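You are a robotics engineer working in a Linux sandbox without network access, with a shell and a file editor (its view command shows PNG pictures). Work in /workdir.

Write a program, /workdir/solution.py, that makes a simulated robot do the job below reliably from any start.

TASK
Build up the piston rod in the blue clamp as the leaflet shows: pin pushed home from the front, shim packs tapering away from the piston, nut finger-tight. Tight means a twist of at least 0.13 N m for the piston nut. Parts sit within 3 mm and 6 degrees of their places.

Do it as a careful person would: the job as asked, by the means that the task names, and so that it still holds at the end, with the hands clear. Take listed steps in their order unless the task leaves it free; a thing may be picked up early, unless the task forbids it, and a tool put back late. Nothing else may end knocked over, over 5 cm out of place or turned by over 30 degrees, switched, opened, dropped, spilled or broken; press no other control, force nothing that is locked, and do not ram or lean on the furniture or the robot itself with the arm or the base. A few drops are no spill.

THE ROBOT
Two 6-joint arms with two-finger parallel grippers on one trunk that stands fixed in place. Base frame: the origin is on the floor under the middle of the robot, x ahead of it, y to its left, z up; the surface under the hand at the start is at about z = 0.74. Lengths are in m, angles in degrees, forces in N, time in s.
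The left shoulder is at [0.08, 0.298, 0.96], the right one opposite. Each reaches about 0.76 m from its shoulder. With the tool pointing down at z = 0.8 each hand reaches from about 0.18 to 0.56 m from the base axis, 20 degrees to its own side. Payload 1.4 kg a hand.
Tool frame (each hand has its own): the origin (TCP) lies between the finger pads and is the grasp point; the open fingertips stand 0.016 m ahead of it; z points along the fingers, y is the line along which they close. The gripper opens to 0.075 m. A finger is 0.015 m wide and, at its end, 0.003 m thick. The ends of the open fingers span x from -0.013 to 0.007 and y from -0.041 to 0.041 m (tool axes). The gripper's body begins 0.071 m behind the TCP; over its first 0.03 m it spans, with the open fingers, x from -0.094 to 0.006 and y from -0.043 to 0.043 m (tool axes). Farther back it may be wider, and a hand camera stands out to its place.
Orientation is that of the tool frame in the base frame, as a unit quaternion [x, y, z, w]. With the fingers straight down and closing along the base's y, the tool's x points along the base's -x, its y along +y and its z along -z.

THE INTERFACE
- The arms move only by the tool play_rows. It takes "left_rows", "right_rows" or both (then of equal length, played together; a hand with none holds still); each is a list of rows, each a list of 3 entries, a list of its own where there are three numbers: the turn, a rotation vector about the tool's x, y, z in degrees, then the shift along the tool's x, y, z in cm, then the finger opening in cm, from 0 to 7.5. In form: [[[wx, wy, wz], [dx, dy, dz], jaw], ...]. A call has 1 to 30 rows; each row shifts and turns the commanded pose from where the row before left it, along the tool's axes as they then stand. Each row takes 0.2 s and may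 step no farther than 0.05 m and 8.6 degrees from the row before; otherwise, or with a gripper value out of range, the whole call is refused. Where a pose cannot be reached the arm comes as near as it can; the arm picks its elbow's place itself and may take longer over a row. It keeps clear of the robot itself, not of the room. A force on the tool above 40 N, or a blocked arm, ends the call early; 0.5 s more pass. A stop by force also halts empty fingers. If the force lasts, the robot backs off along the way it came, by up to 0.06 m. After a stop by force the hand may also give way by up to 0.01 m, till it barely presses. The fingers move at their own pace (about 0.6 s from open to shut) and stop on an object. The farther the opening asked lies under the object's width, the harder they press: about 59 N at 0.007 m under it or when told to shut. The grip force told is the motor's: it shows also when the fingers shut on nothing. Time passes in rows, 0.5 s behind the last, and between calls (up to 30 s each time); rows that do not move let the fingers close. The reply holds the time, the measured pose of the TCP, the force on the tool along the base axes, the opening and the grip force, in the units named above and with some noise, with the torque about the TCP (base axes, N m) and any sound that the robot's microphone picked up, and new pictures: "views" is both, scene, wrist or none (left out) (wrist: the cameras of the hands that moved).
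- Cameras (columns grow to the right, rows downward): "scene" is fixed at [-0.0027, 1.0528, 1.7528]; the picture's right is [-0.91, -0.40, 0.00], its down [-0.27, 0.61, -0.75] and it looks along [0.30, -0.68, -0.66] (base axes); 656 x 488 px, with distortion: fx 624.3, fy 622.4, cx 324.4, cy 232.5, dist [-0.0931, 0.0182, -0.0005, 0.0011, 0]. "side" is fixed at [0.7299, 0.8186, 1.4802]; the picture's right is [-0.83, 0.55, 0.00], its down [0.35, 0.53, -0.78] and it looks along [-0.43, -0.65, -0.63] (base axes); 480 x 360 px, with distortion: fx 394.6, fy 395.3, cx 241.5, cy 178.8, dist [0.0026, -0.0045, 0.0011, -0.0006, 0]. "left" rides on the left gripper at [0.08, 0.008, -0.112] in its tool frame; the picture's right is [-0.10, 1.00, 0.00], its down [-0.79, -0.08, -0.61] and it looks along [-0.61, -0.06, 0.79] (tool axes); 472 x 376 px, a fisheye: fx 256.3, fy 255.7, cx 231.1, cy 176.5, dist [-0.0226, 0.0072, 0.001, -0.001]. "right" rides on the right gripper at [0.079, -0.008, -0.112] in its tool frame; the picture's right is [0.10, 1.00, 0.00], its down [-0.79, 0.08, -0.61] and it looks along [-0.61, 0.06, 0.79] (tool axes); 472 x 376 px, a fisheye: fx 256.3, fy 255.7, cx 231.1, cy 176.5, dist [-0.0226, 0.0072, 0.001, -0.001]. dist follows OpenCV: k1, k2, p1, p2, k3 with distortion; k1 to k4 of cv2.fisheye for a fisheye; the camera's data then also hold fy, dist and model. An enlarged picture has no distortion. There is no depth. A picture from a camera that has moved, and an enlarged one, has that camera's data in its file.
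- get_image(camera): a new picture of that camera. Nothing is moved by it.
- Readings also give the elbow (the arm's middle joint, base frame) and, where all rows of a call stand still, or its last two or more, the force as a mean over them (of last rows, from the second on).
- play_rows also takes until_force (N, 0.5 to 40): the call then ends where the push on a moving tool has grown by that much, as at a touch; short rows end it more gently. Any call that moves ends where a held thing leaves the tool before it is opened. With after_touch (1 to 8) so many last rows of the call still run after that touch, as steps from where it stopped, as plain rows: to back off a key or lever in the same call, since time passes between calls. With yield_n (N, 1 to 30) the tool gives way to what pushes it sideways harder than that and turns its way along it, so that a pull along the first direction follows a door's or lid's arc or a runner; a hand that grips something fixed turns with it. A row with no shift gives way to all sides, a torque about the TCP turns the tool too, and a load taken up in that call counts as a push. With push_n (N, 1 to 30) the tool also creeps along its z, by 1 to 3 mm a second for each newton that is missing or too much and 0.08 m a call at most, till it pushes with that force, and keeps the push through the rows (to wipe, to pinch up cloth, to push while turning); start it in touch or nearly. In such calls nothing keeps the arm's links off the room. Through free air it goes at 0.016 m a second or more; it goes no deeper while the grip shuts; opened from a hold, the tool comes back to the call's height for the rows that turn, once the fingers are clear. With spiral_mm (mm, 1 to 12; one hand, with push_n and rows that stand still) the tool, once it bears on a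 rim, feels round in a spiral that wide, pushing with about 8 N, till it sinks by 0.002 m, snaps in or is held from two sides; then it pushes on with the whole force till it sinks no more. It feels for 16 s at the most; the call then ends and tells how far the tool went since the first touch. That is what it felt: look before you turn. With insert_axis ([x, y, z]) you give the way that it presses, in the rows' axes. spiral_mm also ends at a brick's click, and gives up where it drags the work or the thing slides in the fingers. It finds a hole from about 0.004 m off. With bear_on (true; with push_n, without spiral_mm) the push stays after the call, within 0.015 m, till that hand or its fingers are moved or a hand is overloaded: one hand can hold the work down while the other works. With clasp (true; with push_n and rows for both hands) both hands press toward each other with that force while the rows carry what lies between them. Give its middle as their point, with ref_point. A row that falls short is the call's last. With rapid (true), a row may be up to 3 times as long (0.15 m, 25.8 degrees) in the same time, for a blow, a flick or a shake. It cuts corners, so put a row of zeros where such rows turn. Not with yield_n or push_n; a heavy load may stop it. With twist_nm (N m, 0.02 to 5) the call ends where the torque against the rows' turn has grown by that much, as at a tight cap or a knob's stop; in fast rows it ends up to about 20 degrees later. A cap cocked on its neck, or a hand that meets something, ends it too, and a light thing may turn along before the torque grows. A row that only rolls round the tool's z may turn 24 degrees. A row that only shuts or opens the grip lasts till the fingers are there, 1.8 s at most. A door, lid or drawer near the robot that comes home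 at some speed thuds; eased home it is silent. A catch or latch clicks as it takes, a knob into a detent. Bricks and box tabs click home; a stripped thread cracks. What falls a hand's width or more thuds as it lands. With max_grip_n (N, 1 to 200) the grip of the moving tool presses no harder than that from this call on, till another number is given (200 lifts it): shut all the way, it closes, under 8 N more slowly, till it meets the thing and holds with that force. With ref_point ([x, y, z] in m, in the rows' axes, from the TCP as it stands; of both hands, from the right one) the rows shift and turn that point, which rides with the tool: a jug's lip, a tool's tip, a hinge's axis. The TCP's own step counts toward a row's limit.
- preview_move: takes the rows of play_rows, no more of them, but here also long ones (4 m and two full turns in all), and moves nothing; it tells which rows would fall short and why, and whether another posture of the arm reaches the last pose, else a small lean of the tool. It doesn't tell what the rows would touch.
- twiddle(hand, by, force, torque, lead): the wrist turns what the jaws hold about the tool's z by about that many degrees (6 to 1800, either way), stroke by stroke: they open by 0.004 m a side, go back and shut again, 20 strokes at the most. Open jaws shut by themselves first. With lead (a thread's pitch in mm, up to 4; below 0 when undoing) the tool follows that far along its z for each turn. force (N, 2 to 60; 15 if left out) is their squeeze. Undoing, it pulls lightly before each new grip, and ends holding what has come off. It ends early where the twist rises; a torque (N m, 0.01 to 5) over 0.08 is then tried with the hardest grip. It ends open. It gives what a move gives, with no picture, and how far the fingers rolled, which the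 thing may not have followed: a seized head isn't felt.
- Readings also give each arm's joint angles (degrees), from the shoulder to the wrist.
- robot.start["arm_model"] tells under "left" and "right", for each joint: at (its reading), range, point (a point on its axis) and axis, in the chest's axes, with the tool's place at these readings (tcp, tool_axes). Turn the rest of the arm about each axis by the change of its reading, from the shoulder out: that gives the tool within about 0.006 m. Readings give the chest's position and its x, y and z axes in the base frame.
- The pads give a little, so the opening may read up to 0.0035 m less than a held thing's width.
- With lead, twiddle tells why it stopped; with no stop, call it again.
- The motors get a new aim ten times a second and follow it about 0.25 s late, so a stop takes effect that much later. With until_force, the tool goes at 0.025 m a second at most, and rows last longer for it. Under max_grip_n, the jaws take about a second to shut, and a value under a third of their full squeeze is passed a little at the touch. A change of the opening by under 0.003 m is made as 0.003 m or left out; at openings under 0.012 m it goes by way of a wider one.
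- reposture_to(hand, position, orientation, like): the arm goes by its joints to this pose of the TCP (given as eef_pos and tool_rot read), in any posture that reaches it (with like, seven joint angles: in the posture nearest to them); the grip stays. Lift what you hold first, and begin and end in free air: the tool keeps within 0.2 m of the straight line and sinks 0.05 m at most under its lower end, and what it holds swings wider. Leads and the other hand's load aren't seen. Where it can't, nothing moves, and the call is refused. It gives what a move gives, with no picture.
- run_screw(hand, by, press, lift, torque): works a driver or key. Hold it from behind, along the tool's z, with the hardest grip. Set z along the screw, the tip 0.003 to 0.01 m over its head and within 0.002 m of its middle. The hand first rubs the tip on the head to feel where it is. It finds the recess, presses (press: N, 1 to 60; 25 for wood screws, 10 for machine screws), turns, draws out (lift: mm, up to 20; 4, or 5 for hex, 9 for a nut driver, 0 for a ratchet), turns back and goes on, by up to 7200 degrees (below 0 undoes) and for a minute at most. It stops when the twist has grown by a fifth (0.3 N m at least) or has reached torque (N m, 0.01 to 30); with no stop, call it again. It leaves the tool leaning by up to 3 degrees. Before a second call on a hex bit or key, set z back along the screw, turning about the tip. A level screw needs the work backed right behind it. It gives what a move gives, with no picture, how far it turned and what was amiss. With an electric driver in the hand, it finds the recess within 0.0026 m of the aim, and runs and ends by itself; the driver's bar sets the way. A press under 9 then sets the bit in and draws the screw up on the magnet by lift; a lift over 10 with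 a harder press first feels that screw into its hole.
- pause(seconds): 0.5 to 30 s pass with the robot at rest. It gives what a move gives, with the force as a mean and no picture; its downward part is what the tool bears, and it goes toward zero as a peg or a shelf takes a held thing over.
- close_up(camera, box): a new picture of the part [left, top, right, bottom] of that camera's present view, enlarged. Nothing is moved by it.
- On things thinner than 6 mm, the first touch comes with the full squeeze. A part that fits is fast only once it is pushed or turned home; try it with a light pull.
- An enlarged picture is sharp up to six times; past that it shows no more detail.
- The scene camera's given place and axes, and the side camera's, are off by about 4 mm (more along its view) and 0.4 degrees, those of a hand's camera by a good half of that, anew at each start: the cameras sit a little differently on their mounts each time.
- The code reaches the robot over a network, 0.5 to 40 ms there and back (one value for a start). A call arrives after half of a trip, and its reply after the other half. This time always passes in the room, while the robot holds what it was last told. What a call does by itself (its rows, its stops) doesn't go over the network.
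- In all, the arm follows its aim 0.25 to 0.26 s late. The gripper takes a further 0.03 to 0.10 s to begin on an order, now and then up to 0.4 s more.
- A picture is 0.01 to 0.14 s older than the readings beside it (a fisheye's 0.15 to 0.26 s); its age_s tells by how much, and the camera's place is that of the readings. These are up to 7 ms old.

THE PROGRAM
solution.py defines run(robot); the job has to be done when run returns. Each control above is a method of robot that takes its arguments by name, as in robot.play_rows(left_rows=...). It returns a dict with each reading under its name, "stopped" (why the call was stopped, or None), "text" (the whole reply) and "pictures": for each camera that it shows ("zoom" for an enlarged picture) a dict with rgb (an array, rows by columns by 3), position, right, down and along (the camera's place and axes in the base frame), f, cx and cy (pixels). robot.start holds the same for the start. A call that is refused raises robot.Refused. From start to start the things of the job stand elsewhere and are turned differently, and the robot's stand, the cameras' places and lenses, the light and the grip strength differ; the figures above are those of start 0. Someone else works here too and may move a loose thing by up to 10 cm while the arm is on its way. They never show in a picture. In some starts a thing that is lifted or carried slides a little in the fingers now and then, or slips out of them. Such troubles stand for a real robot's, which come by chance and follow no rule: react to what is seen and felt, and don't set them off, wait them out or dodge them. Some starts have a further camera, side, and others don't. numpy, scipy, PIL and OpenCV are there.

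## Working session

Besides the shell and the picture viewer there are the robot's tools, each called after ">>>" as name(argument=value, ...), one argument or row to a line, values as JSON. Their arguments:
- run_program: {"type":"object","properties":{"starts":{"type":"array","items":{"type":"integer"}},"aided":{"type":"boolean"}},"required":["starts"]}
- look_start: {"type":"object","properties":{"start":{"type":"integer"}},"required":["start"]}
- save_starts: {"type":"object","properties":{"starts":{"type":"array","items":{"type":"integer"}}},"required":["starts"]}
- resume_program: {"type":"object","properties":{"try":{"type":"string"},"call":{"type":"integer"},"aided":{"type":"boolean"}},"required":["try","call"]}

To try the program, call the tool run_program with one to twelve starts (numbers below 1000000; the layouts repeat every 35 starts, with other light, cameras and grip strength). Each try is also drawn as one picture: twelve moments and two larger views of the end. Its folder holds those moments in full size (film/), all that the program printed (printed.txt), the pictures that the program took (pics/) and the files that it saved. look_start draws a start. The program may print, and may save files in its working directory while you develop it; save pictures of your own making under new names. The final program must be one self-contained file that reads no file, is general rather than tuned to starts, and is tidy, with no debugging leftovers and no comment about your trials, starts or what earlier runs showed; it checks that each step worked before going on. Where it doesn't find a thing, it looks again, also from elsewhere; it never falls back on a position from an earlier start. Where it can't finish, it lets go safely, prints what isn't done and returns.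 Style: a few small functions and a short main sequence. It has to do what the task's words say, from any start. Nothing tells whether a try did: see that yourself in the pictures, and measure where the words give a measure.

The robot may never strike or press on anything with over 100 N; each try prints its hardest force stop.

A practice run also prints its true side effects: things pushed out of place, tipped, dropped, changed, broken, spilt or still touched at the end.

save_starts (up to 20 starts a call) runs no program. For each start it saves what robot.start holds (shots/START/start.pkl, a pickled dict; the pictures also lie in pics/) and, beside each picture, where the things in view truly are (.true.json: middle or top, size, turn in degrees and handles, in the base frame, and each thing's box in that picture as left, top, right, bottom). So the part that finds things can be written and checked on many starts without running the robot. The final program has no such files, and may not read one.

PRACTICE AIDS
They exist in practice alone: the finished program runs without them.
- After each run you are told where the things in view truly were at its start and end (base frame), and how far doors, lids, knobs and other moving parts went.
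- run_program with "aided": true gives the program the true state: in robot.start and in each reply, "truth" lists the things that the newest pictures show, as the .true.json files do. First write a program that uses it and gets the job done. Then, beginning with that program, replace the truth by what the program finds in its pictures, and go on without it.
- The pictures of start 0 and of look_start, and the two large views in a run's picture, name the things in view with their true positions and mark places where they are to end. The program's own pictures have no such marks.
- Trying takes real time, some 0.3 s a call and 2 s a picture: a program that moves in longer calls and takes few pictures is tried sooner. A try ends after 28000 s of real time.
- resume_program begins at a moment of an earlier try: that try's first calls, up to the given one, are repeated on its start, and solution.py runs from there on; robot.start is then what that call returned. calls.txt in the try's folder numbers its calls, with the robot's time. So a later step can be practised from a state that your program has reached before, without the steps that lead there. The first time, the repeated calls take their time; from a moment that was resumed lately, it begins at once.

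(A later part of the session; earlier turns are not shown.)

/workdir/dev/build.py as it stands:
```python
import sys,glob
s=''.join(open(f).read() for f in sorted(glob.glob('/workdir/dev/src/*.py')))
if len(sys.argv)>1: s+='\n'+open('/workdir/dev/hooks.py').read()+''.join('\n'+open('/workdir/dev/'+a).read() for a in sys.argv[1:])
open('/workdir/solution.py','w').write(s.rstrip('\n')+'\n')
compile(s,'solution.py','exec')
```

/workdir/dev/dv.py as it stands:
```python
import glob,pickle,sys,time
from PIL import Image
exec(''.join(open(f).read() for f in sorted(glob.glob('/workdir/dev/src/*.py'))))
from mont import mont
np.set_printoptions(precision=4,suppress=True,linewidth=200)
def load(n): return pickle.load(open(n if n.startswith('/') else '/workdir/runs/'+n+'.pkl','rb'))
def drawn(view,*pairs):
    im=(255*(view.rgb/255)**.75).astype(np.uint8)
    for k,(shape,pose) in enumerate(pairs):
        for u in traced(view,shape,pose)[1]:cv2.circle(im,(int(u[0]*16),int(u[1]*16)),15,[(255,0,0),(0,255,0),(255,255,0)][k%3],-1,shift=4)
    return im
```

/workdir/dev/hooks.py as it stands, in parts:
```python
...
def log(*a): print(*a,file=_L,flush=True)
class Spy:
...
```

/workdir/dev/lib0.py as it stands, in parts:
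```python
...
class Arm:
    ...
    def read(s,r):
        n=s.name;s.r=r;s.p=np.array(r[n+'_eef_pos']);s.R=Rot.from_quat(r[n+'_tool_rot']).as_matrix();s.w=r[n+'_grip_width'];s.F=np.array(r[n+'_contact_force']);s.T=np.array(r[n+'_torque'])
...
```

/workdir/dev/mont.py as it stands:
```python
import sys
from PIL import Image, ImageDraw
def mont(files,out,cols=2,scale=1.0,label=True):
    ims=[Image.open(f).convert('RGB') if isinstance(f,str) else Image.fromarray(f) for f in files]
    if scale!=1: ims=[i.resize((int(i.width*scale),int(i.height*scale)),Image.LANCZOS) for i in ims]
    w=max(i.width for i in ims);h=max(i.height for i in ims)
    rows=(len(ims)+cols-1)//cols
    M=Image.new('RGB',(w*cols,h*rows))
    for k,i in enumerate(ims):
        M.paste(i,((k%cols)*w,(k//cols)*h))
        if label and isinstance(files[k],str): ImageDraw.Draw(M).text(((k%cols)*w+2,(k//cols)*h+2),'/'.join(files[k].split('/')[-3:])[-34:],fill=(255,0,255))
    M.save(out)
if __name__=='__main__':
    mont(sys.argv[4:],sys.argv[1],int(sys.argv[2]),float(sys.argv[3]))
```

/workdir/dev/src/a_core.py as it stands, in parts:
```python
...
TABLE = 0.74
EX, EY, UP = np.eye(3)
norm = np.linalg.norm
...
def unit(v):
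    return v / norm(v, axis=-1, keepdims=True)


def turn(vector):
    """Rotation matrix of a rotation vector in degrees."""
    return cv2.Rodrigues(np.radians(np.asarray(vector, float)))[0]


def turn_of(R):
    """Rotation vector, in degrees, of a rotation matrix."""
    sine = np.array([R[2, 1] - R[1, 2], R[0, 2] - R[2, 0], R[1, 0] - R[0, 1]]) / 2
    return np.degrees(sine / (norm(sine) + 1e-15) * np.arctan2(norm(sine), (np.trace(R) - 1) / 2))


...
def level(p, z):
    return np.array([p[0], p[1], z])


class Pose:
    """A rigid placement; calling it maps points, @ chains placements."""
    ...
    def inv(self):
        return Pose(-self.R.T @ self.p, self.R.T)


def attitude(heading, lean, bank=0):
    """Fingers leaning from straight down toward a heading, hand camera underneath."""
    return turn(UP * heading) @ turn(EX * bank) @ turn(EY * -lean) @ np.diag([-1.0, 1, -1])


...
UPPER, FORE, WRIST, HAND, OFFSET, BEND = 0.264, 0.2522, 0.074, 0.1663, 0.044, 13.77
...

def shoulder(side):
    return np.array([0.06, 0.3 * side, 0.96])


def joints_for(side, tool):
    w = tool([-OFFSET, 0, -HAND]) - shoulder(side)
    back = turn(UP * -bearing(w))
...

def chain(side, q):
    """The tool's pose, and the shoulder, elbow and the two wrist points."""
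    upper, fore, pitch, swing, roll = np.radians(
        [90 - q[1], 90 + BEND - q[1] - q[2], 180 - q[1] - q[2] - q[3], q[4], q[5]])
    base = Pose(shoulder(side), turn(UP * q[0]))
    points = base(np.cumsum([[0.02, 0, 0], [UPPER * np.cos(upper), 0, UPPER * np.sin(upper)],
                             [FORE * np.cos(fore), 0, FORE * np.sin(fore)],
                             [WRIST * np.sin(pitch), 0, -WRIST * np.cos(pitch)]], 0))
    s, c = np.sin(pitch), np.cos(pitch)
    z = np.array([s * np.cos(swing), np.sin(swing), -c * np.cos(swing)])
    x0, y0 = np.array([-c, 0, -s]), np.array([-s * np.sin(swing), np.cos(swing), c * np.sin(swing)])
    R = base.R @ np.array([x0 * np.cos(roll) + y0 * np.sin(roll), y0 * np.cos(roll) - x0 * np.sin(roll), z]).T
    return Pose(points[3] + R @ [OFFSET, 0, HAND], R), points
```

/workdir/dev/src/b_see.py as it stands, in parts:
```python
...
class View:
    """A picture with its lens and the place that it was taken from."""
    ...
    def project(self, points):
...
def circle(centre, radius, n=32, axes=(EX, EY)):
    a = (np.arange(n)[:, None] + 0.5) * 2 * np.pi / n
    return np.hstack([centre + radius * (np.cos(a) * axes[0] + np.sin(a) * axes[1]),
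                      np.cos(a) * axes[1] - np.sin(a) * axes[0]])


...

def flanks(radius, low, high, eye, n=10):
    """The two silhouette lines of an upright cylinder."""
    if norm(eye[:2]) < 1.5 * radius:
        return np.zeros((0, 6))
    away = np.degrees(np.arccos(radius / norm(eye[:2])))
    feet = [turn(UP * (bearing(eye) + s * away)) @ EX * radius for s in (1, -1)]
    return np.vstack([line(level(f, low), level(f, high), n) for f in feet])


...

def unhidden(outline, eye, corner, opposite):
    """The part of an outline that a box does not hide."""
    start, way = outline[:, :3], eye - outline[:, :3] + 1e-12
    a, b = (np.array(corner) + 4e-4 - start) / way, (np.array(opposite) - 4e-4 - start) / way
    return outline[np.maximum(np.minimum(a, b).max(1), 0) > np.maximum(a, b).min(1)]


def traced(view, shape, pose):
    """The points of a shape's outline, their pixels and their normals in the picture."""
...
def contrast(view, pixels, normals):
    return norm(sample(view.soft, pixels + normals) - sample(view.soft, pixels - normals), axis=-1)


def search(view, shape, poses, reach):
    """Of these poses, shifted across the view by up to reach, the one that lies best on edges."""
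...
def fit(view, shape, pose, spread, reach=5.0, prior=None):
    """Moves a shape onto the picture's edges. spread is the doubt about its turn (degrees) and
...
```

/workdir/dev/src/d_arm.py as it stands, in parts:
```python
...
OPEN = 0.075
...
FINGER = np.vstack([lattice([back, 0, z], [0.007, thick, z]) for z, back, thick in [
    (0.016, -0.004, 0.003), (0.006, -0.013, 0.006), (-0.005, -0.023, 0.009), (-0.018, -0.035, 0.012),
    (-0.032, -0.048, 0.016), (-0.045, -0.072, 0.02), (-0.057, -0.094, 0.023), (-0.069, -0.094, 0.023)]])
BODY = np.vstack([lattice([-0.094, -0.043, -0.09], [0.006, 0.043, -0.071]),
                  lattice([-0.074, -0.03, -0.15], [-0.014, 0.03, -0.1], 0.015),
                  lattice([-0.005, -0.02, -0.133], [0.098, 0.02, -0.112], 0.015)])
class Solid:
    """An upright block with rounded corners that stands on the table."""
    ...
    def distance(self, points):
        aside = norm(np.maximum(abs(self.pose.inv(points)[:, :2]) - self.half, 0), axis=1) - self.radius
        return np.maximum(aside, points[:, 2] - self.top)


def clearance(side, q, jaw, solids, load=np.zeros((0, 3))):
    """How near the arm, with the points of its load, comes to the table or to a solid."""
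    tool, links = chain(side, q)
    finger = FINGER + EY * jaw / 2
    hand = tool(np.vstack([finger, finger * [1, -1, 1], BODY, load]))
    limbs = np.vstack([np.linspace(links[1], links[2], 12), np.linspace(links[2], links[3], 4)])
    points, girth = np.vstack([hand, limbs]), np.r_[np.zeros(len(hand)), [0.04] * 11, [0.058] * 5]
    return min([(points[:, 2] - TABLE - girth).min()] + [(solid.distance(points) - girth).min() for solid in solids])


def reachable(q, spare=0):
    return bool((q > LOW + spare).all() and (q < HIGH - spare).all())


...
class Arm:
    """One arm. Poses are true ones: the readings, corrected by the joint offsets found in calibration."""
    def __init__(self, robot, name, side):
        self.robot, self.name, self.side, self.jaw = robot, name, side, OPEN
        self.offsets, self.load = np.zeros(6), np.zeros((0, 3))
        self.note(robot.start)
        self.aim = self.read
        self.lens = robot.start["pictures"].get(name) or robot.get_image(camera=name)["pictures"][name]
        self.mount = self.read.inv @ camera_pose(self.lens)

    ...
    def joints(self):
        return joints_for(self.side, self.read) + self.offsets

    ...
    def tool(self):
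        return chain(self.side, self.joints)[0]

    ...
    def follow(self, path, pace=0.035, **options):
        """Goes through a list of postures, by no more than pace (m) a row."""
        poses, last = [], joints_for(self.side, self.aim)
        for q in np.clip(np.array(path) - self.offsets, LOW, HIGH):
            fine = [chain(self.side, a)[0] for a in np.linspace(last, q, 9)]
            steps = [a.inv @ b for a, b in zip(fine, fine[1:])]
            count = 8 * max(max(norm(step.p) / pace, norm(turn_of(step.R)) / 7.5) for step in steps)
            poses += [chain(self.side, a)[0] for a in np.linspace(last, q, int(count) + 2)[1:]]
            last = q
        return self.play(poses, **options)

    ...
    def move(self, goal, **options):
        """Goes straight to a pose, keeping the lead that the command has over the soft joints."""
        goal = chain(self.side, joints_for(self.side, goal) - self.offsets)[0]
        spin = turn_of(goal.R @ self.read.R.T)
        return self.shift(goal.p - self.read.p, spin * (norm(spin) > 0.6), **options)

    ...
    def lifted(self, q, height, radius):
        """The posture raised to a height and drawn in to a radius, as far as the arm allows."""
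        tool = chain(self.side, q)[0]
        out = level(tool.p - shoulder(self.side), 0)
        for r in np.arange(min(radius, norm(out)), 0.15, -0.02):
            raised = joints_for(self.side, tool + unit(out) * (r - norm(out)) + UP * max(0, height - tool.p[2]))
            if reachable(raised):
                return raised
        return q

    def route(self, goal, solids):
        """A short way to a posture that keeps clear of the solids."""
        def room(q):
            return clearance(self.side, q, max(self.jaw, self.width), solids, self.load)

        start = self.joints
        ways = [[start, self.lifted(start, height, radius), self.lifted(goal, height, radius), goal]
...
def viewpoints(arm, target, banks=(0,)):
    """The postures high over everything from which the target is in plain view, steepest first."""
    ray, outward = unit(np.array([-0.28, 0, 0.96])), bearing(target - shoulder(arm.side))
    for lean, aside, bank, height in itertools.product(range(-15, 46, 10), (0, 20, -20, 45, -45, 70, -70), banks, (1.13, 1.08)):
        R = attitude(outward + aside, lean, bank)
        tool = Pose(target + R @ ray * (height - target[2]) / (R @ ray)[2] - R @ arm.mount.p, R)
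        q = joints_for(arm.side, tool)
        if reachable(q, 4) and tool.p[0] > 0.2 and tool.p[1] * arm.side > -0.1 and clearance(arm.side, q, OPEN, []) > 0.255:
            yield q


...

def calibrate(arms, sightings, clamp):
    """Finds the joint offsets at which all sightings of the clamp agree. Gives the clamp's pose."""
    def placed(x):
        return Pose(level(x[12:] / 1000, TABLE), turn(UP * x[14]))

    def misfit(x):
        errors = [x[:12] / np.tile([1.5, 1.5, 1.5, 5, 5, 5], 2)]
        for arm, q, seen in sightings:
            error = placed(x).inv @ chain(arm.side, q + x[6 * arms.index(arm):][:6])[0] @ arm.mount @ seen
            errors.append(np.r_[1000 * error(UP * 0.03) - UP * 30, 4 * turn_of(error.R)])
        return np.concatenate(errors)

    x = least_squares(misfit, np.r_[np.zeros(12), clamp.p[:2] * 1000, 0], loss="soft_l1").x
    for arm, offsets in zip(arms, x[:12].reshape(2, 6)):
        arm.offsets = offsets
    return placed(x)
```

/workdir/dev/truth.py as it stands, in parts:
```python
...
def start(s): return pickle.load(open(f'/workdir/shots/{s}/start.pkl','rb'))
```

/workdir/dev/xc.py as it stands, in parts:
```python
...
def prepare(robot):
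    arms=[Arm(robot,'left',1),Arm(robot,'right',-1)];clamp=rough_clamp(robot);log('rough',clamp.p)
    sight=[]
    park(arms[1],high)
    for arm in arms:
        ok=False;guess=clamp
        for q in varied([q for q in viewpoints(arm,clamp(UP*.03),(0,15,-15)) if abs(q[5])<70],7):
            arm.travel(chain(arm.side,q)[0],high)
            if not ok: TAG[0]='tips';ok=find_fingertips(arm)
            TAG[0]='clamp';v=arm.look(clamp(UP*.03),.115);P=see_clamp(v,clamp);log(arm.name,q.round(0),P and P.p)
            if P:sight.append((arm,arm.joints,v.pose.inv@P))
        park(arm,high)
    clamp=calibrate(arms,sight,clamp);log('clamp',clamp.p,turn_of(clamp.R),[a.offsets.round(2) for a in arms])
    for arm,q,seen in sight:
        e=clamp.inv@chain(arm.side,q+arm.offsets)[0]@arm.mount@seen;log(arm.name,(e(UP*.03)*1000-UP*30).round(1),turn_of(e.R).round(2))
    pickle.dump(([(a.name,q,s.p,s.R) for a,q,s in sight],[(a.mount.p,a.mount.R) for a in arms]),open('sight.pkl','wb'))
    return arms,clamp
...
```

View /workdir/tmp/m.jpg

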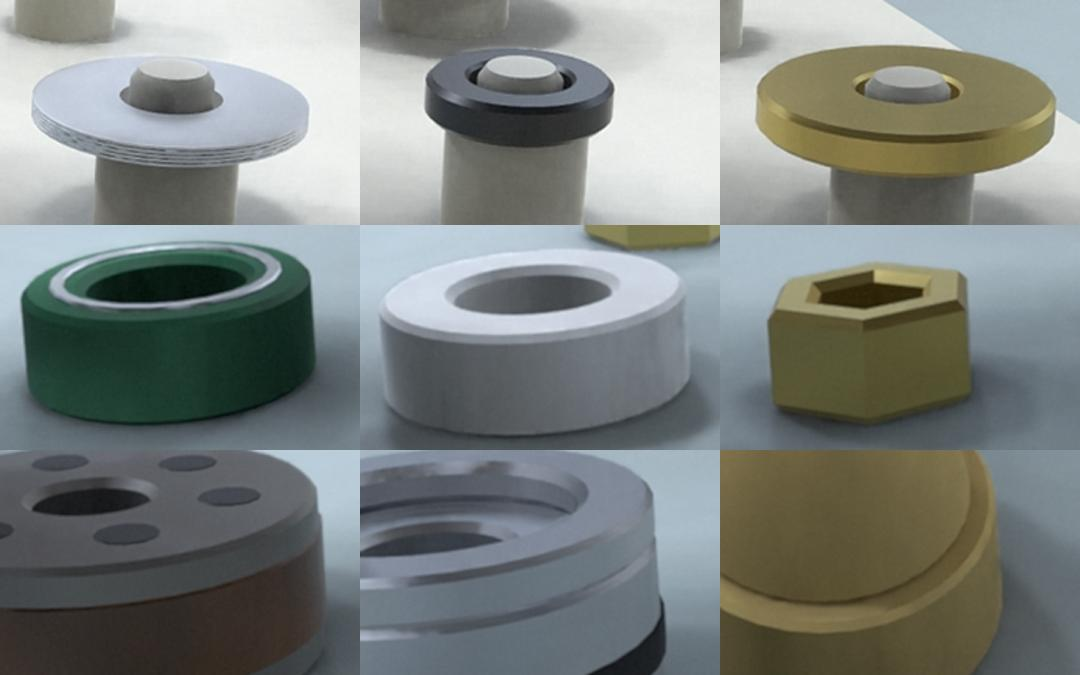

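View /workdir/tmp/m2.jpg

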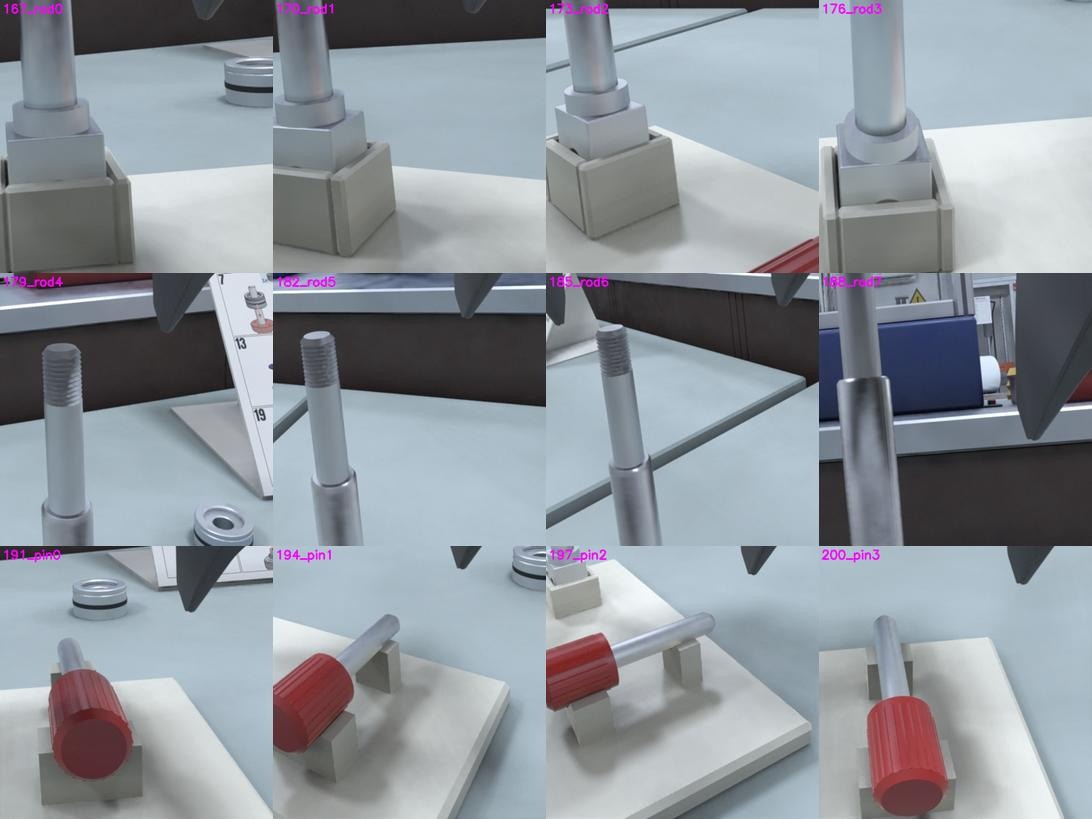

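```bash
cd /workdir/dev; python3 - <<'E'
s=open('src/b_see.py').read()
a=s.index('def flanks(');b=s.index('def unhidden(')
s=s[:a]+'''def turned(*profile, sides=48):
    """The corners of a solid that is turned about z, from pairs of diameter and height in mm."""
    return np.vstack([circle(UP * z / 1000, d / 2000, sides)[:, :3] for d, z in profile])


def puck(diameter, low, high, bevel=0.6, sides=48):
    inner = diameter - 2 * bevel
    return turned((inner, low), (diameter, low + bevel), (diameter, high - bevel), (inner, high), sides=sides)


def silhouette(pieces, eye, step=0.0012):
    """The outline of convex pieces taken together, each given by its corners."""
    axes = np.linalg.svd([np.vstack(pieces).mean(0) - eye])[2]

    def flat(points):
        seen = (points - eye) @ axes.T
        return (seen[:, 1:] / seen[:, :1] * norm(eye)).astype(np.float32)

    loops = [piece[cv2.convexHull(flat(piece), returnPoints=False)[:, 0]] for piece in pieces]
    outlines = []
    for loop in loops:
        closed = np.vstack([loop, loop[:1]])
        run = np.r_[0, np.cumsum(norm(np.diff(flat(closed), axis=0), axis=1))]
        marks = np.arange(step / 2, run[-1], step)
        points = np.array([np.interp(marks, run, axis) for axis in closed.T]).T
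        free = [all(cv2.pointPolygonTest(flat(other), spot.tolist(), False) < 0 for other in loops if other is not loop)
                for spot in flat(points)]
        outlines.append(np.hstack([points, unit(np.diff(closed, axis=0))[np.searchsorted(run, marks) - 1]])[free])
    return np.vstack(outlines)


'''+s[b:]
s=s.replace('''        free = [all(cv2.pointPolygonTest(flat(other), spot.tolist(), False) < 0 for other in loops if other is not loop)
                for spot in flat(points)]
''','''        others = [flat(other) for other in loops if other is not loop]
        free = [all(cv2.pointPolygonTest(other, spot, False) < 0 for other in others) for spot in flat(points).tolist()]
''')
open('src/b_see.py','w').write(s)
s=open('dv.py').read()
s+='''
def view_of(n):
    d=load(n);v=View(d['pic'],Pose(*d['cam']));v.d=d;v.tool=Pose(*d['tool']);return v
def files(run,pat): return sorted(glob.glob(f'/workdir/runs/{run}*/{pat}.pkl'))
def measure(v,shape,pose,w=3):
    pts,px,nn=traced(v,shape,pose);st=np.arange(-w,w+.01,.25)
    e=contrast(v,px[:,None]+st[:,None]*nn[:,None],nn[:,None]*.7);k=e.argmax(1)
    return st[k],e.max(1),px
def multi(views,make,x0,pose0,scale,rigid=False,its=6,w0=8,tilt=.3):
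    """fits shape parameters x and one pose per view (or one for all)"""
    x=np.array(x0,float);poses=list(pose0);n=len(x)
    for w in np.geomspace(w0,1.5,its):
        rows=[];rhs=[]
        for i,v in enumerate(views):
            sh=make(x);pts,px,nn=traced(v,sh,poses[i]);g,c,_=measure(v,sh,poses[i],w);wt=np.clip((c-.15)/.5,0,1)/(1+(g/(.5*w))**2)*(abs(g)<w-.3)
            J=np.zeros((len(px),n+6*len(views)))
            for k in range(n):
                y=x.copy();y[k]+=.15;p2,q2,n2=traced(v,make(y),poses[i]);j=np.argmin(norm(px[:,None]-q2[None],axis=-1)+20*(1-abs(nn@n2.T)),1)
                J[:,k]=np.clip(((q2[j]-px)*(n2[j]*np.sign((n2[j]*nn).sum(1))[:,None]+nn)/2).sum(1)/.15,-20,20)
            P=poses[i];mv=[np.cross(a,pts-P.p)*np.pi/180 for a in np.eye(3)]+list(np.eye(3)*.001);o=n+(0 if rigid else 6*i)
            J[:,o:o+6]=np.array([((v.project(pts+1e-3*m)-px)*nn).sum(1)*1e3 for m in mv]).T
            rows.append(J*wt[:,None]);rhs.append(g*wt)
        A=np.vstack(rows);b=np.concatenate(rhs);D=np.r_[1/np.array(scale,float),np.tile([1/tilt,1/tilt,.1,.05,.05,.05],len(views))]
        d=np.linalg.lstsq(np.vstack([A,np.diag(D)]),np.r_[b,D*np.r_[np.array(x0)-x,np.zeros(6*len(views))]],rcond=None)[0];x=x+d[:n]
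        for i in range(len(views)):
            e=d[n+(0 if rigid else 6*i):][:6];poses[i]=Pose(poses[i].p+e[3:]*.001,turn(e[:3])@poses[i].R)
    return x,poses,np.sqrt(np.mean((b-A@d)**2))
'''
open('dv.py','w').write(s)
E
cat > t_dims.py <<'E'
from dv import *
def P(d,h,b): return (lambda x:(lambda eye:silhouette([puck(x[0],0,x[1],max(x[2],.02))],eye)),[d,h,b])
M={'rubber':(lambda x:(lambda eye:silhouette([puck(x[0],0,x[2],.6),turned((x[3],x[2]),(x[4],x[1]-.6),(x[4]-1.2,x[1]))],eye)),[36,30,11,32,24]),'end_cover':P(46,12,.6),'seal_head':P(39,22,.6),'rod_seal':P(26,9,.6),'spring8':P(23,30,1),'collar':P(28,9,.6),'piston':P(40,14,.6),'bump_washer':P(38,3,.5),'keeper':P(32,3,.5),'stop':P(30,4,.5),'small_shim':P(23,2,.1),'pack12':P(35,2,.1),'pack14':P(35,2,.1),'medium':P(28,2,.1),'smallblack':P(18,3,.5),'smallsilver':P(18,2,.1),
 'nut':(lambda x:(lambda eye:silhouette([puck(x[0],0,x[1],x[2],6)],eye)),[17.3,8,.6])}
ims=[]
for n,(mk,x0) in M.items():
    V=[view_of(f) for f in files('010','*'+n+'*')];poses=[]
    for v in V:
        c=v.d['point']-UP*x0[1]/2000;out=unit(level(c-v.pose.p,0));sh=mk(x0)
        tries=[Pose(c+out*d,turn(UP*a)) for d in np.arange(-.012,.0121,.003) for a in(range(0,60,10) if n=='nut' else [0])]
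        p=search(v,sh,tries,.026)
        for r in(9,4):p,share=fit(v,sh,p,[.3,.3,10,.01,.01,.01],r)
        poses.append(p)
    x,q,r=multi(V,mk,x0,poses,[1e-4 if n not in('smallblack','smallsilver','nut') else 2]+[.3]*(len(x0)-1) if n!='rubber' else [1e-4,.3,3,3,3],w0=5)
    x2,q2,r2=multi(V,mk,x0,[q[1]]*2,[2]*len(x0),rigid=True,w0=12,its=9)
    print(n,x.round(2),'r',r.round(2),'err',((q[1].p-level(v.d['point'],.762 if v.d['arm']=='right' else .74))*1000).round(1),'hi-lo',((q[0].p-q[1].p)*1000).round(1),'| rigid',x2.round(2),r2.round(2))
    ims.append(drawn(V[1],(mk(x),q[1]))[::-1,::-1])
mont(ims,'../tmp/m.jpg',6,.4)
E
time python3 t_dims.py
```

```text
rubber [36.   30.01 11.68 31.33 24.04] r 0.17 err [-1.9  7.6 -0.8] hi-lo [ 0.2 -0.2 -0.2] | rigid [36.07 30.4  12.08 31.47 24.1 ] 0.24
end_cover [46.   11.94  0.47] r 0.19 err [ 6.8  9.1 -2.6] hi-lo [ 0.6  1.3 -0.9] | rigid [45.3  12.53  1.18] 0.22
seal_head [39.   21.87  0.61] r 0.2 err [-2.5 24.1 -0.4] hi-lo [-2.2  1.   1. ] | rigid [40.32 21.99  0.9 ] 0.21
rod_seal [26.    9.04  0.58] r 0.19 err [ 7.   6.1 -0.8] hi-lo [ 0.1 -0.1 -0.3] | rigid [25.99  8.41  0.8 ] 0.14
spring8 [23.   29.94  0.99] r 0.21 err [-5.4 18.4 -4.3] hi-lo [ 2.4  3.9 -4.2] | rigid [23.74 29.87  2.33] 0.15
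collar [28.    9.04  0.53] r 0.19 err [-3.4 12.6 -2.7] hi-lo [-2.4 -1.3  1.3] | rigid [27.67  8.68  0.5 ] 0.12
piston [40.   13.92  0.49] r 0.2 err [ 8.7 13.6 -4.4] hi-lo [-10.8   1.8   2.3] | rigid [44.24 14.34  1.41] 0.16
bump_washer [38.    2.99  0.56] r 0.18 err [10.9 14.5 -3.1] hi-lo [ 0.8 -0.9  0.2] | rigid [38.85  3.82  1.25] 0.19
keeper [32.    3.03  0.55] r 0.18 err [15.4 10.8 -3.8] hi-lo [-0.  -0.4  0.4] | rigid [32.33  3.54  0.9 ] 0.23
stop [30.    4.    0.56] r 0.14 err [15.  13.1 -3.8] hi-lo [ 0.3 -1.3  0.2] | rigid [30.28  4.33  0.69] 0.16
small_shim [23.    1.99  0.06] r 0.14 err [13.2 13.1 -3.5] hi-lo [ 0.2  1.  -0.1] | rigid [22.26  2.7   0.29] 0.21
pack12 [35.    1.99  0.07] r 0.15 err [15.3 10.8 -3.9] hi-lo [-0.  -0.8  0.3] | rigid [34.43  1.86 -0.12] 0.19
pack14 [35.    1.97  0.09] r 0.18 err [12.9 11.6 -3.5] hi-lo [0.1 0.3 0.6] | rigid [35.64  2.09  0.07] 0.22
medium [28.    2.    0.08] r 0.18 err [13.1  9.4 -3.3] hi-lo [  0.7   1.2 -12.1] | rigid [28.56  2.24  0.18] 0.19
smallblack [17.32  3.12  0.46] r 0.15 err [0.3 6.3 1.2] hi-lo [-3.3 -1.5  5. ] | rigid [18.14  3.31  0.65] 0.15
smallsilver [18.38  1.93  0.22] r 0.14 err [-5.1  8.8  3.7] hi-lo [  8.8   1.3 -11.6] | rigid [18.63  1.98  0.23] 0.14
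nut [18.01  7.93  0.63] r 0.17 err [-14.5  11.6   1.6] hi-lo [-2.5  2.1  5.2] | rigid [18.74  8.19  0.74] 0.15
real	0m6.038s
user	0m6.182s
sys	0m0.361s
```

View /workdir/tmp/m.jpg

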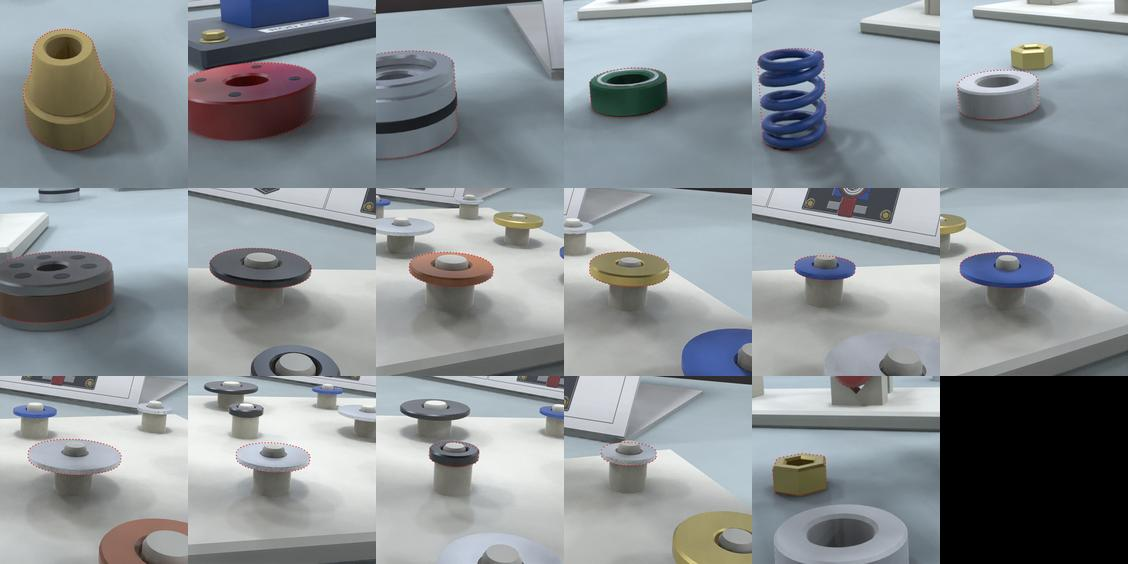

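```bash
cd /workdir/dev; cat > t_cal.py <<'E'
from dv import *
S,mounts=load('010_start0/sight');mounts=[Pose(*m) for m in mounts]
used={'left':np.array([2.22,0.03,0.04,0.63,0.35,0.52]),'right':np.array([0.69,0.43,-0.62,-3.09,2.25,-2.38])}
dims={'rubber':None,'end_cover4_hi':(46,12,.55),'seal_head5_hi':(39,22,.6),'rod_seal':(26,9,.55),'collar9_lo':(28,9,.55),'piston13_hi':(40,14,.55),'bump_washer':(38,3,.55),'keeper':(32,3,.55),'stop':(30,4,.55),'small_shim':(23,2,.05),'pack12':(35,2,.05),'pack14':(35,2,.05),'pack15_lo':(28,2,.05)}
O={'left':[],'right':[]}
for n,d in dims.items():
  for f in files('010','*'+n+'*'):
    v=view_of(f);h=d[1] if d else 30
    pc=[puck(d[0],0,d[1],d[2])] if d else [puck(36,0,12,.6),turned((31.4,12),(24,29.4),(22.8,30))];sh=lambda eye:silhouette(pc,eye)
    c=v.d['point']-UP*h/2000;out=unit(level(c-v.pose.p,0));p=search(v,sh,[Pose(c+out*x) for x in np.arange(-.012,.0181,.003)],.026)
    for r in(9,4):p,share=fit(v,sh,p,[1,1,10,.01,.01,.01],r)
    a=v.d['arm'];side=1 if a=='left' else -1
    O[a].append((joints_for(side,v.tool)-used[a],v.pose.inv@p,level(c,.74 if side>0 else .762),n,share))
def levers(side,q):
    tool,pts=chain(side,q);out=turn(UP*q[0])@EX;cg=tool([-OFFSET,0,-.12])
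    return np.array([0,(cg-pts[0])@out+(pts[1]-pts[0])@out,(cg-pts[1])@out,(cg-pts[2])@out,np.cross(cg-pts[3],-UP)@np.cross(tool.R[:,2],np.cross(out,UP))/np.cos(np.radians(q[4])),0])
def model(side,q,x,use,m):
    t=chain(side,q+x[:6]+levers(side,q)*x[6:12]*use[0])[0]
    return Pose(x[18:21]*.001*use[2]+shoulder(side),turn(x[21:24]*use[3]))@Pose(-shoulder(side))@t@Pose(x[12:15]*.001*use[1],turn(x[15:18]*use[1]))@m
for use in([0,0,0,0],[1,0,0,0],[0,1,0,0],[0,0,1,0],[1,1,0,0],[1,1,1,1]):
  for k,(a,side) in enumerate((('left',1),('right',-1))):
    def res(x):
        C=Pose([.478+x[24]*.001,.08+x[25]*.001,TABLE],turn(UP*x[26]));r=[]
        for n,q,p,R in S:
            if n==a:e=C.inv@model(side,q,x,use,mounts[k])@Pose(p,R);r.append(np.r_[e(UP*.03)*1000-UP*30,turn_of(e.R)*4])
        for q,seen,c,n,_ in O[a]:
            e=model(side,q,x,use,mounts[k])@seen;r.append(np.r_[(e.p-c)*1000,e.R[:2,2]*57.3*2,0])
        return np.r_[np.ravel(r),x*np.r_[[.1]*6,[.1]*6,[.5]*3,[1]*3,[.1]*3,[.2]*3,.01,.01,.01]]
    x=least_squares(res,np.zeros(27),loss='soft_l1').x;r=res(x)[:-27].reshape(-1,6);n=sum(s[0]==a for s in S)
    print(use,a,'clamp',np.sqrt((r[:n]**2).mean(0)).round(1),'rings',np.median(abs(r[n:]),0).round(1)[:5],'\n    q',x[:6].round(2),'flex',x[7:11].round(1),'cam',x[12:18].round(1),'base',x[18:24].round(1),'C',x[24:].round(1))
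E
python3 t_cal.py; python3 -c "
import pickle,json
s=pickle.load(open('../shots/0/start.pkl','rb'))
print(s['arm_model']['left'])" | cut -c1-1200
```

```text
[0, 0, 0, 0] left clamp [0.5 1.4 1.6 0.9 0.7 0.3] rings [2.6 1.5 0.6 0.8 0.7] 
    q [ 0.4  -0.26  0.1   0.77  0.55 -0.11] flex [ 0. -0. -0.  0.] cam [ 0.  0.  0. -0.  0.  0.] base [ 0.  0.  0. -0.  0.  0.] C [1.  4.1 0.6]
[0, 0, 0, 0] right clamp [3.2 4.  2.6 1.5 0.5 0.6] rings [0.6 1.  1.4 0.3 0.3] 
    q [-0.56 -2.7   3.47 -4.35  2.25 -2.11] flex [ 0. -0. -0.  0.] cam [-0. -0. -0. -0. -0.  0.] base [-0. -0.  0.  0. -0. -0.] C [10.9 -2.7  0.3]
[1, 0, 0, 0] left clamp [0.6 1.4 0.8 0.9 0.5 0.3] rings [1.9 1.5 0.6 0.4 0.8] 
    q [ 0.38 -0.53 -0.51  0.37  0.54 -0.08] flex [0.7 3.2 3.4 5.9] cam [-0. -0. -0.  0.  0. -0.] base [ 0. -0. -0.  0. -0.  0.] C [1.1 3.4 0.5]
[1, 0, 0, 0] right clamp [1.3 1.7 1.4 2.5 1.2 0.7] rings [0.7 1.2 0.6 0.3 0.3] 
    q [-0.58 -4.03  3.37 -4.37  2.28 -2.11] flex [  2.8   0.2   4.4 -23. ] cam [ 0.  0. -0.  0.  0.  0.] base [ 0.  0.  0. -0. -0.  0.] C [ 8.5 -0.9  0.4]
[0, 1, 0, 0] left clamp [0.6 0.3 1.1 0.8 0.9 0.2] rings [1.3 1.7 0.6 0.9 0.6] 
    q [ 0.66 -0.23  0.26  0.69  0.5  -0.74] flex [ 0.  0.  0. -0.] cam [-1.6 -2.   0.3 -0.3 -0.2  0.3] base [-0. -0. -0.  0. -0.  0.] C [3.1 5.2 1.3]
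[0, 1, 0, 0] right clamp [1.1 0.6 1.1 0.9 0.4 0.5] rings [0.8 1.1 0.7 0.3 0.4] 
    q [-0.62 -0.59  2.32 -4.91  2.22 -2.01] flex [-0.  0. -0. -0.] cam [-1.8  0.5 -8.2 -0.  -0.2 -0.1] base [-0. -0.  0.  0. -0. -0.] C [13.   2.2  0.3]
[0, 0, 1, 0] left clamp [0.5 1.3 1.5 1.  0.8 0.3] rings [1.3 1.6 0.6 0.8 0.7] 
    q [ 0.11 -0.5   0.85  0.27  0.49 -0.03] flex [-0.  0.  0.  0.] cam [0. 0. 0. 0. 0. 0.] base [ 4.2 -0.1  1.9  0.  -0.   0. ] C [3.5 1.5 0.2]
[0, 0, 1, 0] right clamp [1.3 1.3 0.8 0.9 0.3 0.6] rings [0.7 0.4 0.3 0.3 0.3] 
    q [-0.44  0.03  1.24 -4.64  2.26 -2.12] flex [-0. -0.  0.  0.] cam [-0.  0. -0.  0. -0.  0.] base [-9.5 -2.9  6.3 -0.  -0.   0. ] C [6.1 4.4 0.5]
[1, 1, 0, 0] left clamp [0.5 0.3 0.8 0.7 0.7 0.2] rings [1.  1.4 0.7 0.5 0.7] 
    q [ 0.59 -0.29 -0.39  0.39  0.51 -0.69] flex [0.4 2.9 2.8 3.9] cam [-0.9 -1.4 -0.4 -0.3 -0.2  0.2] base [-0. -0. -0. -0.  0. -0.] C [2.9 5.4 1.2]
[1, 1, 0, 0] right clamp [0.9 0.5 0.7 0.6 0.5 0.7] rings [0.6 1.3 0.7 0.3 0.3] 
    q [-0.71 -1.62  2.25 -4.23  2.39 -1.81] flex [  1.3   0.8  -3.7 -12.7] cam [-1.2  0.7 -6.8  0.3 -0.3 -0.1] base [ 0. -0. -0.  0.  0.  0.] C [11.2 -1.  -0. ]
[1, 1, 1, 1] left clamp [0.4 0.4 0.6 0.5 0.7 0.3] rings [0.6 0.6 0.6 0.5 0.7] 
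    q [ 0.6   0.36  0.39  0.33  0.23 -1.27] flex [ 0.5  1.5  0.9 -6.4] cam [-2.  -1.6 -1.4 -0.3 -0.   0.2] base [ 0.7 -1.5 -1.9  0.2 -1.3  0.1] C [3.6 5.3 1.7]
[1, 1, 1, 1] right clamp [0.5 0.6 0.3 0.2 0.5 0.6] rings [0.5 0.4 0.2 0.2 0.2] 
    q [-0.55 -0.01  0.1  -3.44  2.35 -1.5 ] flex [  0.3   1.1   1.2 -13.3] cam [-2.   0.5 -1.   0.  -0.3 -0.1] base [-13.   -1.9   0.9  -0.2  -0.5  -0.1] C [ 3.4  1.6 -0.2]
{'at': [6.21, 12.3, 0.0, 90.74, 76.99, 90.22, 6.27], 'range': [[-148.0, 173.0], [-88.0, 118.0], [0.0, 0.0], [2.0, 175.0], [-88.0, 88.0], [2.0, 178.0], [-118.0, 118.0]], 'point': [[0.06, 0.3, -0.0409], [0.0799, 0.2978, 0.0], [0.0799, 0.2978, 0.0], [0.1358, 0.2917, 0.2579], [0.3865, 0.2645, 0.2611], [0.4258, 0.2602, 0.1871], [0.3865, 0.2646, 0.1518]], 'axis': [[0.0, 0.0, -1.0], [0.1081, 0.9941, 0.0], [0.0, 0.0, 0.0], [0.1081, 0.9941, 0.0], [0.1081, 0.9941, 0.0], [0.9941, -0.1081, -0.0005], [0.0001, -0.0038, 1.0]], 'slides': [False, False, False, False, False, False, False], 'tcp': [0.3425, 0.2651, 0.0208], 'tool_axes': [[-1.0, -0.0011, 0.0001], [-0.0011, 1.0, 0.0038], [-0.0001, 0.0038, -1.0]]}
```

```bash
cd /workdir/dev; python3 - <<'E'
import re
s=open('src/a_core.py').read()
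s=s.replace('''def shoulder(side):
    return np.array([0.06, 0.3 * side, 0.96])


def joints_for(side, tool):
    w = tool([-OFFSET, 0, -HAND]) - shoulder(side)''','''def joints_for(root, tool):
    w = tool([-OFFSET, 0, -HAND]) - root''').replace("def chain(side, q):","def chain(root, q):").replace("Pose(shoulder(side), turn","Pose(root, turn")
open('src/a_core.py','w').write(s)
s=open('src/d_arm.py').read()
a=s.index('def clearance(');b=s.index('def reachable(')
s=s[:a]+s[b:]
s=s.replace('''        self.offsets, self.load = np.zeros(6), np.zeros((0, 3))
''','''        self.root = self.nominal = np.array([0.06, 0.3 * side, 0.96])
        self.offsets, self.load = np.zeros(6), np.zeros((0, 3))
''')
s=s.replace("joints_for(self.side, self.read)","joints_for(self.nominal, self.read)").replace("return chain(self.side, self.joints)[0]","return self.pose_at(self.joints)\n\n    def pose_at(self, q):\n        return chain(self.root, q)[0]\n\n    def posture(self, tool):\n        return joints_for(self.root, tool)\n\n"+'''    def clearance(self, q, solids, jaw=None):
        """How near the arm and its load come to the table or to a solid."""
        tool, links = chain(self.root, q)
        finger = FINGER + EY * (jaw or max(self.jaw, self.width)) / 2
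        hand = tool(np.vstack([finger, finger * [1, -1, 1], BODY, self.load]))
        limbs = np.vstack([np.linspace(links[1], links[2], 12), np.linspace(links[2], links[3], 4)])
        points, girth = np.vstack([hand, limbs]), np.r_[np.zeros(len(hand)), [0.04] * 11, [0.058] * 5]
        gaps = [(solid.distance(points) - girth).min() for solid in solids]
        return min([(points[:, 2] - TABLE - girth).min(), TRUNK.distance(hand).min()] + gaps)''')
s=s.replace("joints_for(self.side, self.aim)","joints_for(self.nominal, self.aim)").replace("chain(self.side, a)","chain(self.nominal, a)").replace("chain(self.side, joints_for(self.side, goal) - self.offsets)","chain(self.nominal, self.posture(goal) - self.offsets)")
s=s.replace("chain(self.side, q)[0]","self.pose_at(q)").replace("shoulder(self.side)","self.root").replace("joints_for(self.side, ","self.posture(").replace("shoulder(arm.side)","arm.root").replace("joints_for(arm.side, tool)","arm.posture(tool)").replace("clearance(arm.side, q, OPEN, [])","arm.clearance(q, [HEADROOM], OPEN)").replace("> 0.255:","> 0.02:")
s=s.replace('''        def room(q):
            return clearance(self.side, q, max(self.jaw, self.width), solids, self.load)

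''','').replace("room(q)","self.clearance(q, solids)")
s=s.replace('''def reachable(''','''TRUNK = Solid(Pose(), 0.93, half=(0.12, 0.45))
HEADROOM = Solid(Pose([0.7, 0, 0]), 0.976, half=(0.4, 1.0))


def reachable(''')
a=s.index('def calibrate(')
s=s[:a]+'''def calibrate(arms, sightings, clamp):
    """Finds the arms' joint offsets and roots at which all sightings of the clamp agree. Gives the clamp's pose."""
    doubt = np.tile([0.7, 1, 1, 4, 4, 4, 7, 7, 2], 2)

    def unpack(x):
        for arm, errors in zip(arms, x[:18].reshape(2, 9)):
            arm.offsets, arm.root = errors[:6], arm.nominal + errors[6:] / 1000
        return Pose(level(x[18:] / 1000, TABLE), turn(UP * x[20]))

    def misfit(x):
        home, errors = unpack(x).inv, [x[:18] / doubt]
        for arm, q, seen in sightings:
            error = home @ arm.pose_at(q + arm.offsets) @ arm.mount @ seen
            errors.append(np.r_[1000 * error(UP * 0.03) - UP * 30, 4 * turn_of(error.R)])
        return np.concatenate(errors)

    return unpack(least_squares(misfit, np.r_[np.zeros(18), clamp.p[:2] * 1000, 0], loss="soft_l1").x)


'''
open('src/d_arm.py','w').write(s)
s=open('xc.py').read().replace("chain(arm.side,q)[0]","arm.pose_at(q)").replace("chain(arm.side,q+arm.offsets)[0]","arm.pose_at(q+arm.offsets)").replace("[a.offsets.round(2) for a in arms]","[(a.offsets.round(2),a.root) for a in arms]")
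open('xc.py','w').write(s)
E
cat > x4.py <<'E'
def run(robot):
    robot=Spy(robot);L=Arm(robot,'left',1)
    def ok(g):
        q=L.posture(g)
        if not reachable(q):return None
        P=[L.aim,Pose([.42,g.p[1],.9],attitude(0,45)),Pose([.42,g.p[1],g.p[2]],g.R),g]
        rows=[[turn_of(s.R).tolist(),(s.p*100).tolist(),7.5] for s in(a.inv@b for a,b in zip(P,P[1:]))]
        t=robot._r.preview_move(left_rows=rows)['text'];ok.t=t;return 'body' not in t and 'itself' not in t
    for y,h,l,z in [(y,h,l,z) for y,h in((.3,0),(.12,-30),(.48,30),(.0,-40),(.3,40),(.3,70),(.15,-70)) for l,z in((46,.755),(46,.80),(46,.85),(46,.92),(30,.755))]:
        lo,hi=.14,.36;why=''
        for _ in range(6):
            m=(lo+hi)/2;g=Pose([m,y,z],attitude(h,l));r=ok(g)
            if r:hi=m
            else:lo=m;why='limit' if r is None else 'body'
        g=Pose([hi,y,z],attitude(h,l));B=g(BODY);k=B[:,0].argmin();log(y,h,l,z,'xmin %.3f'%hi,why,'nearest',B[k].round(3),L.posture(g).round(0))
    log(ok.t)
E
python3 build.py x4.py
```

```text
(no output)
```

>>> run_program(
  starts=[0],
)

```text
start 0: the program ran to its end; ended at 5 s after 192 calls; force stops 0; side effects: none; picture: runs/011_start0/film.png
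truly, at the start (base frame, m): eyed piston rod middle [0.516, 0.453, 0.852], turned -101.0 degrees; clamp pin middle [0.497, 0.355, 0.772], turned -101.0 degrees; bump washer middle [0.486, -0.106, 0.763], turned -54.0 degrees; bump rubber middle [0.287, 0.233, 0.755], turned -47.0 degrees; end cover middle [0.366, 0.159, 0.746], turned 50.0 degrees; seal head middle [0.673, 0.283, 0.751], turned 22.0 degrees; rod seal middle [0.314, 0.071, 0.744], turned -46.0 degrees; seal keeper middle [0.411, -0.249, 0.763], turned -54.0 degrees; top-out spring middle [0.327, 0.471, 0.755], turned 113.0 degrees; spring collar middle [0.311, 0.351, 0.744], turned -98.0 degrees; stop plate middle [0.512, -0.265, 0.764], turned -54.0 degrees; small shim pack middle [0.528, -0.164, 0.763], turned -54.0 degrees; large shim pack middle [0.454, -0.307, 0.763], turned -54.0 degrees; banded piston middle [0.388, 0.3, 0.747], turned 71.0 degrees; large shim pack middle [0.47, -0.206, 0.763], turned -54.0 degrees; medium shim pack middle [0.369, -0.19, 0.763], turned -54.0 degrees
truly, at the end (base frame, m): eyed piston rod middle [0.516, 0.453, 0.852], turned -101.0 degrees; clamp pin middle [0.497, 0.355, 0.772], turned -101.0 degrees; bump washer middle [0.486, -0.106, 0.763], turned -54.0 degrees; bump rubber middle [0.287, 0.233, 0.755], turned -47.0 degrees; end cover middle [0.366, 0.159, 0.746], turned 50.0 degrees; seal head middle [0.673, 0.283, 0.751], turned 22.0 degrees; rod seal middle [0.314, 0.071, 0.744], turned -46.0 degrees; seal keeper middle [0.411, -0.249, 0.763], turned -54.0 degrees; top-out spring middle [0.327, 0.471, 0.755], turned 113.0 degrees; spring collar middle [0.311, 0.351, 0.744], turned -98.0 degrees; stop plate middle [0.512, -0.265, 0.764], turned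 -54.0 degrees; small shim pack middle [0.528, -0.164, 0.763], turned -54.0 degrees; large shim pack middle [0.454, -0.307, 0.763], turned -54.0 degrees; banded piston middle [0.388, 0.3, 0.747], turned 71.0 degrees; large shim pack middle [0.47, -0.206, 0.763], turned -54.0 degrees; medium shim pack middle [0.369, -0.19, 0.763], turned -54.0 degrees
```

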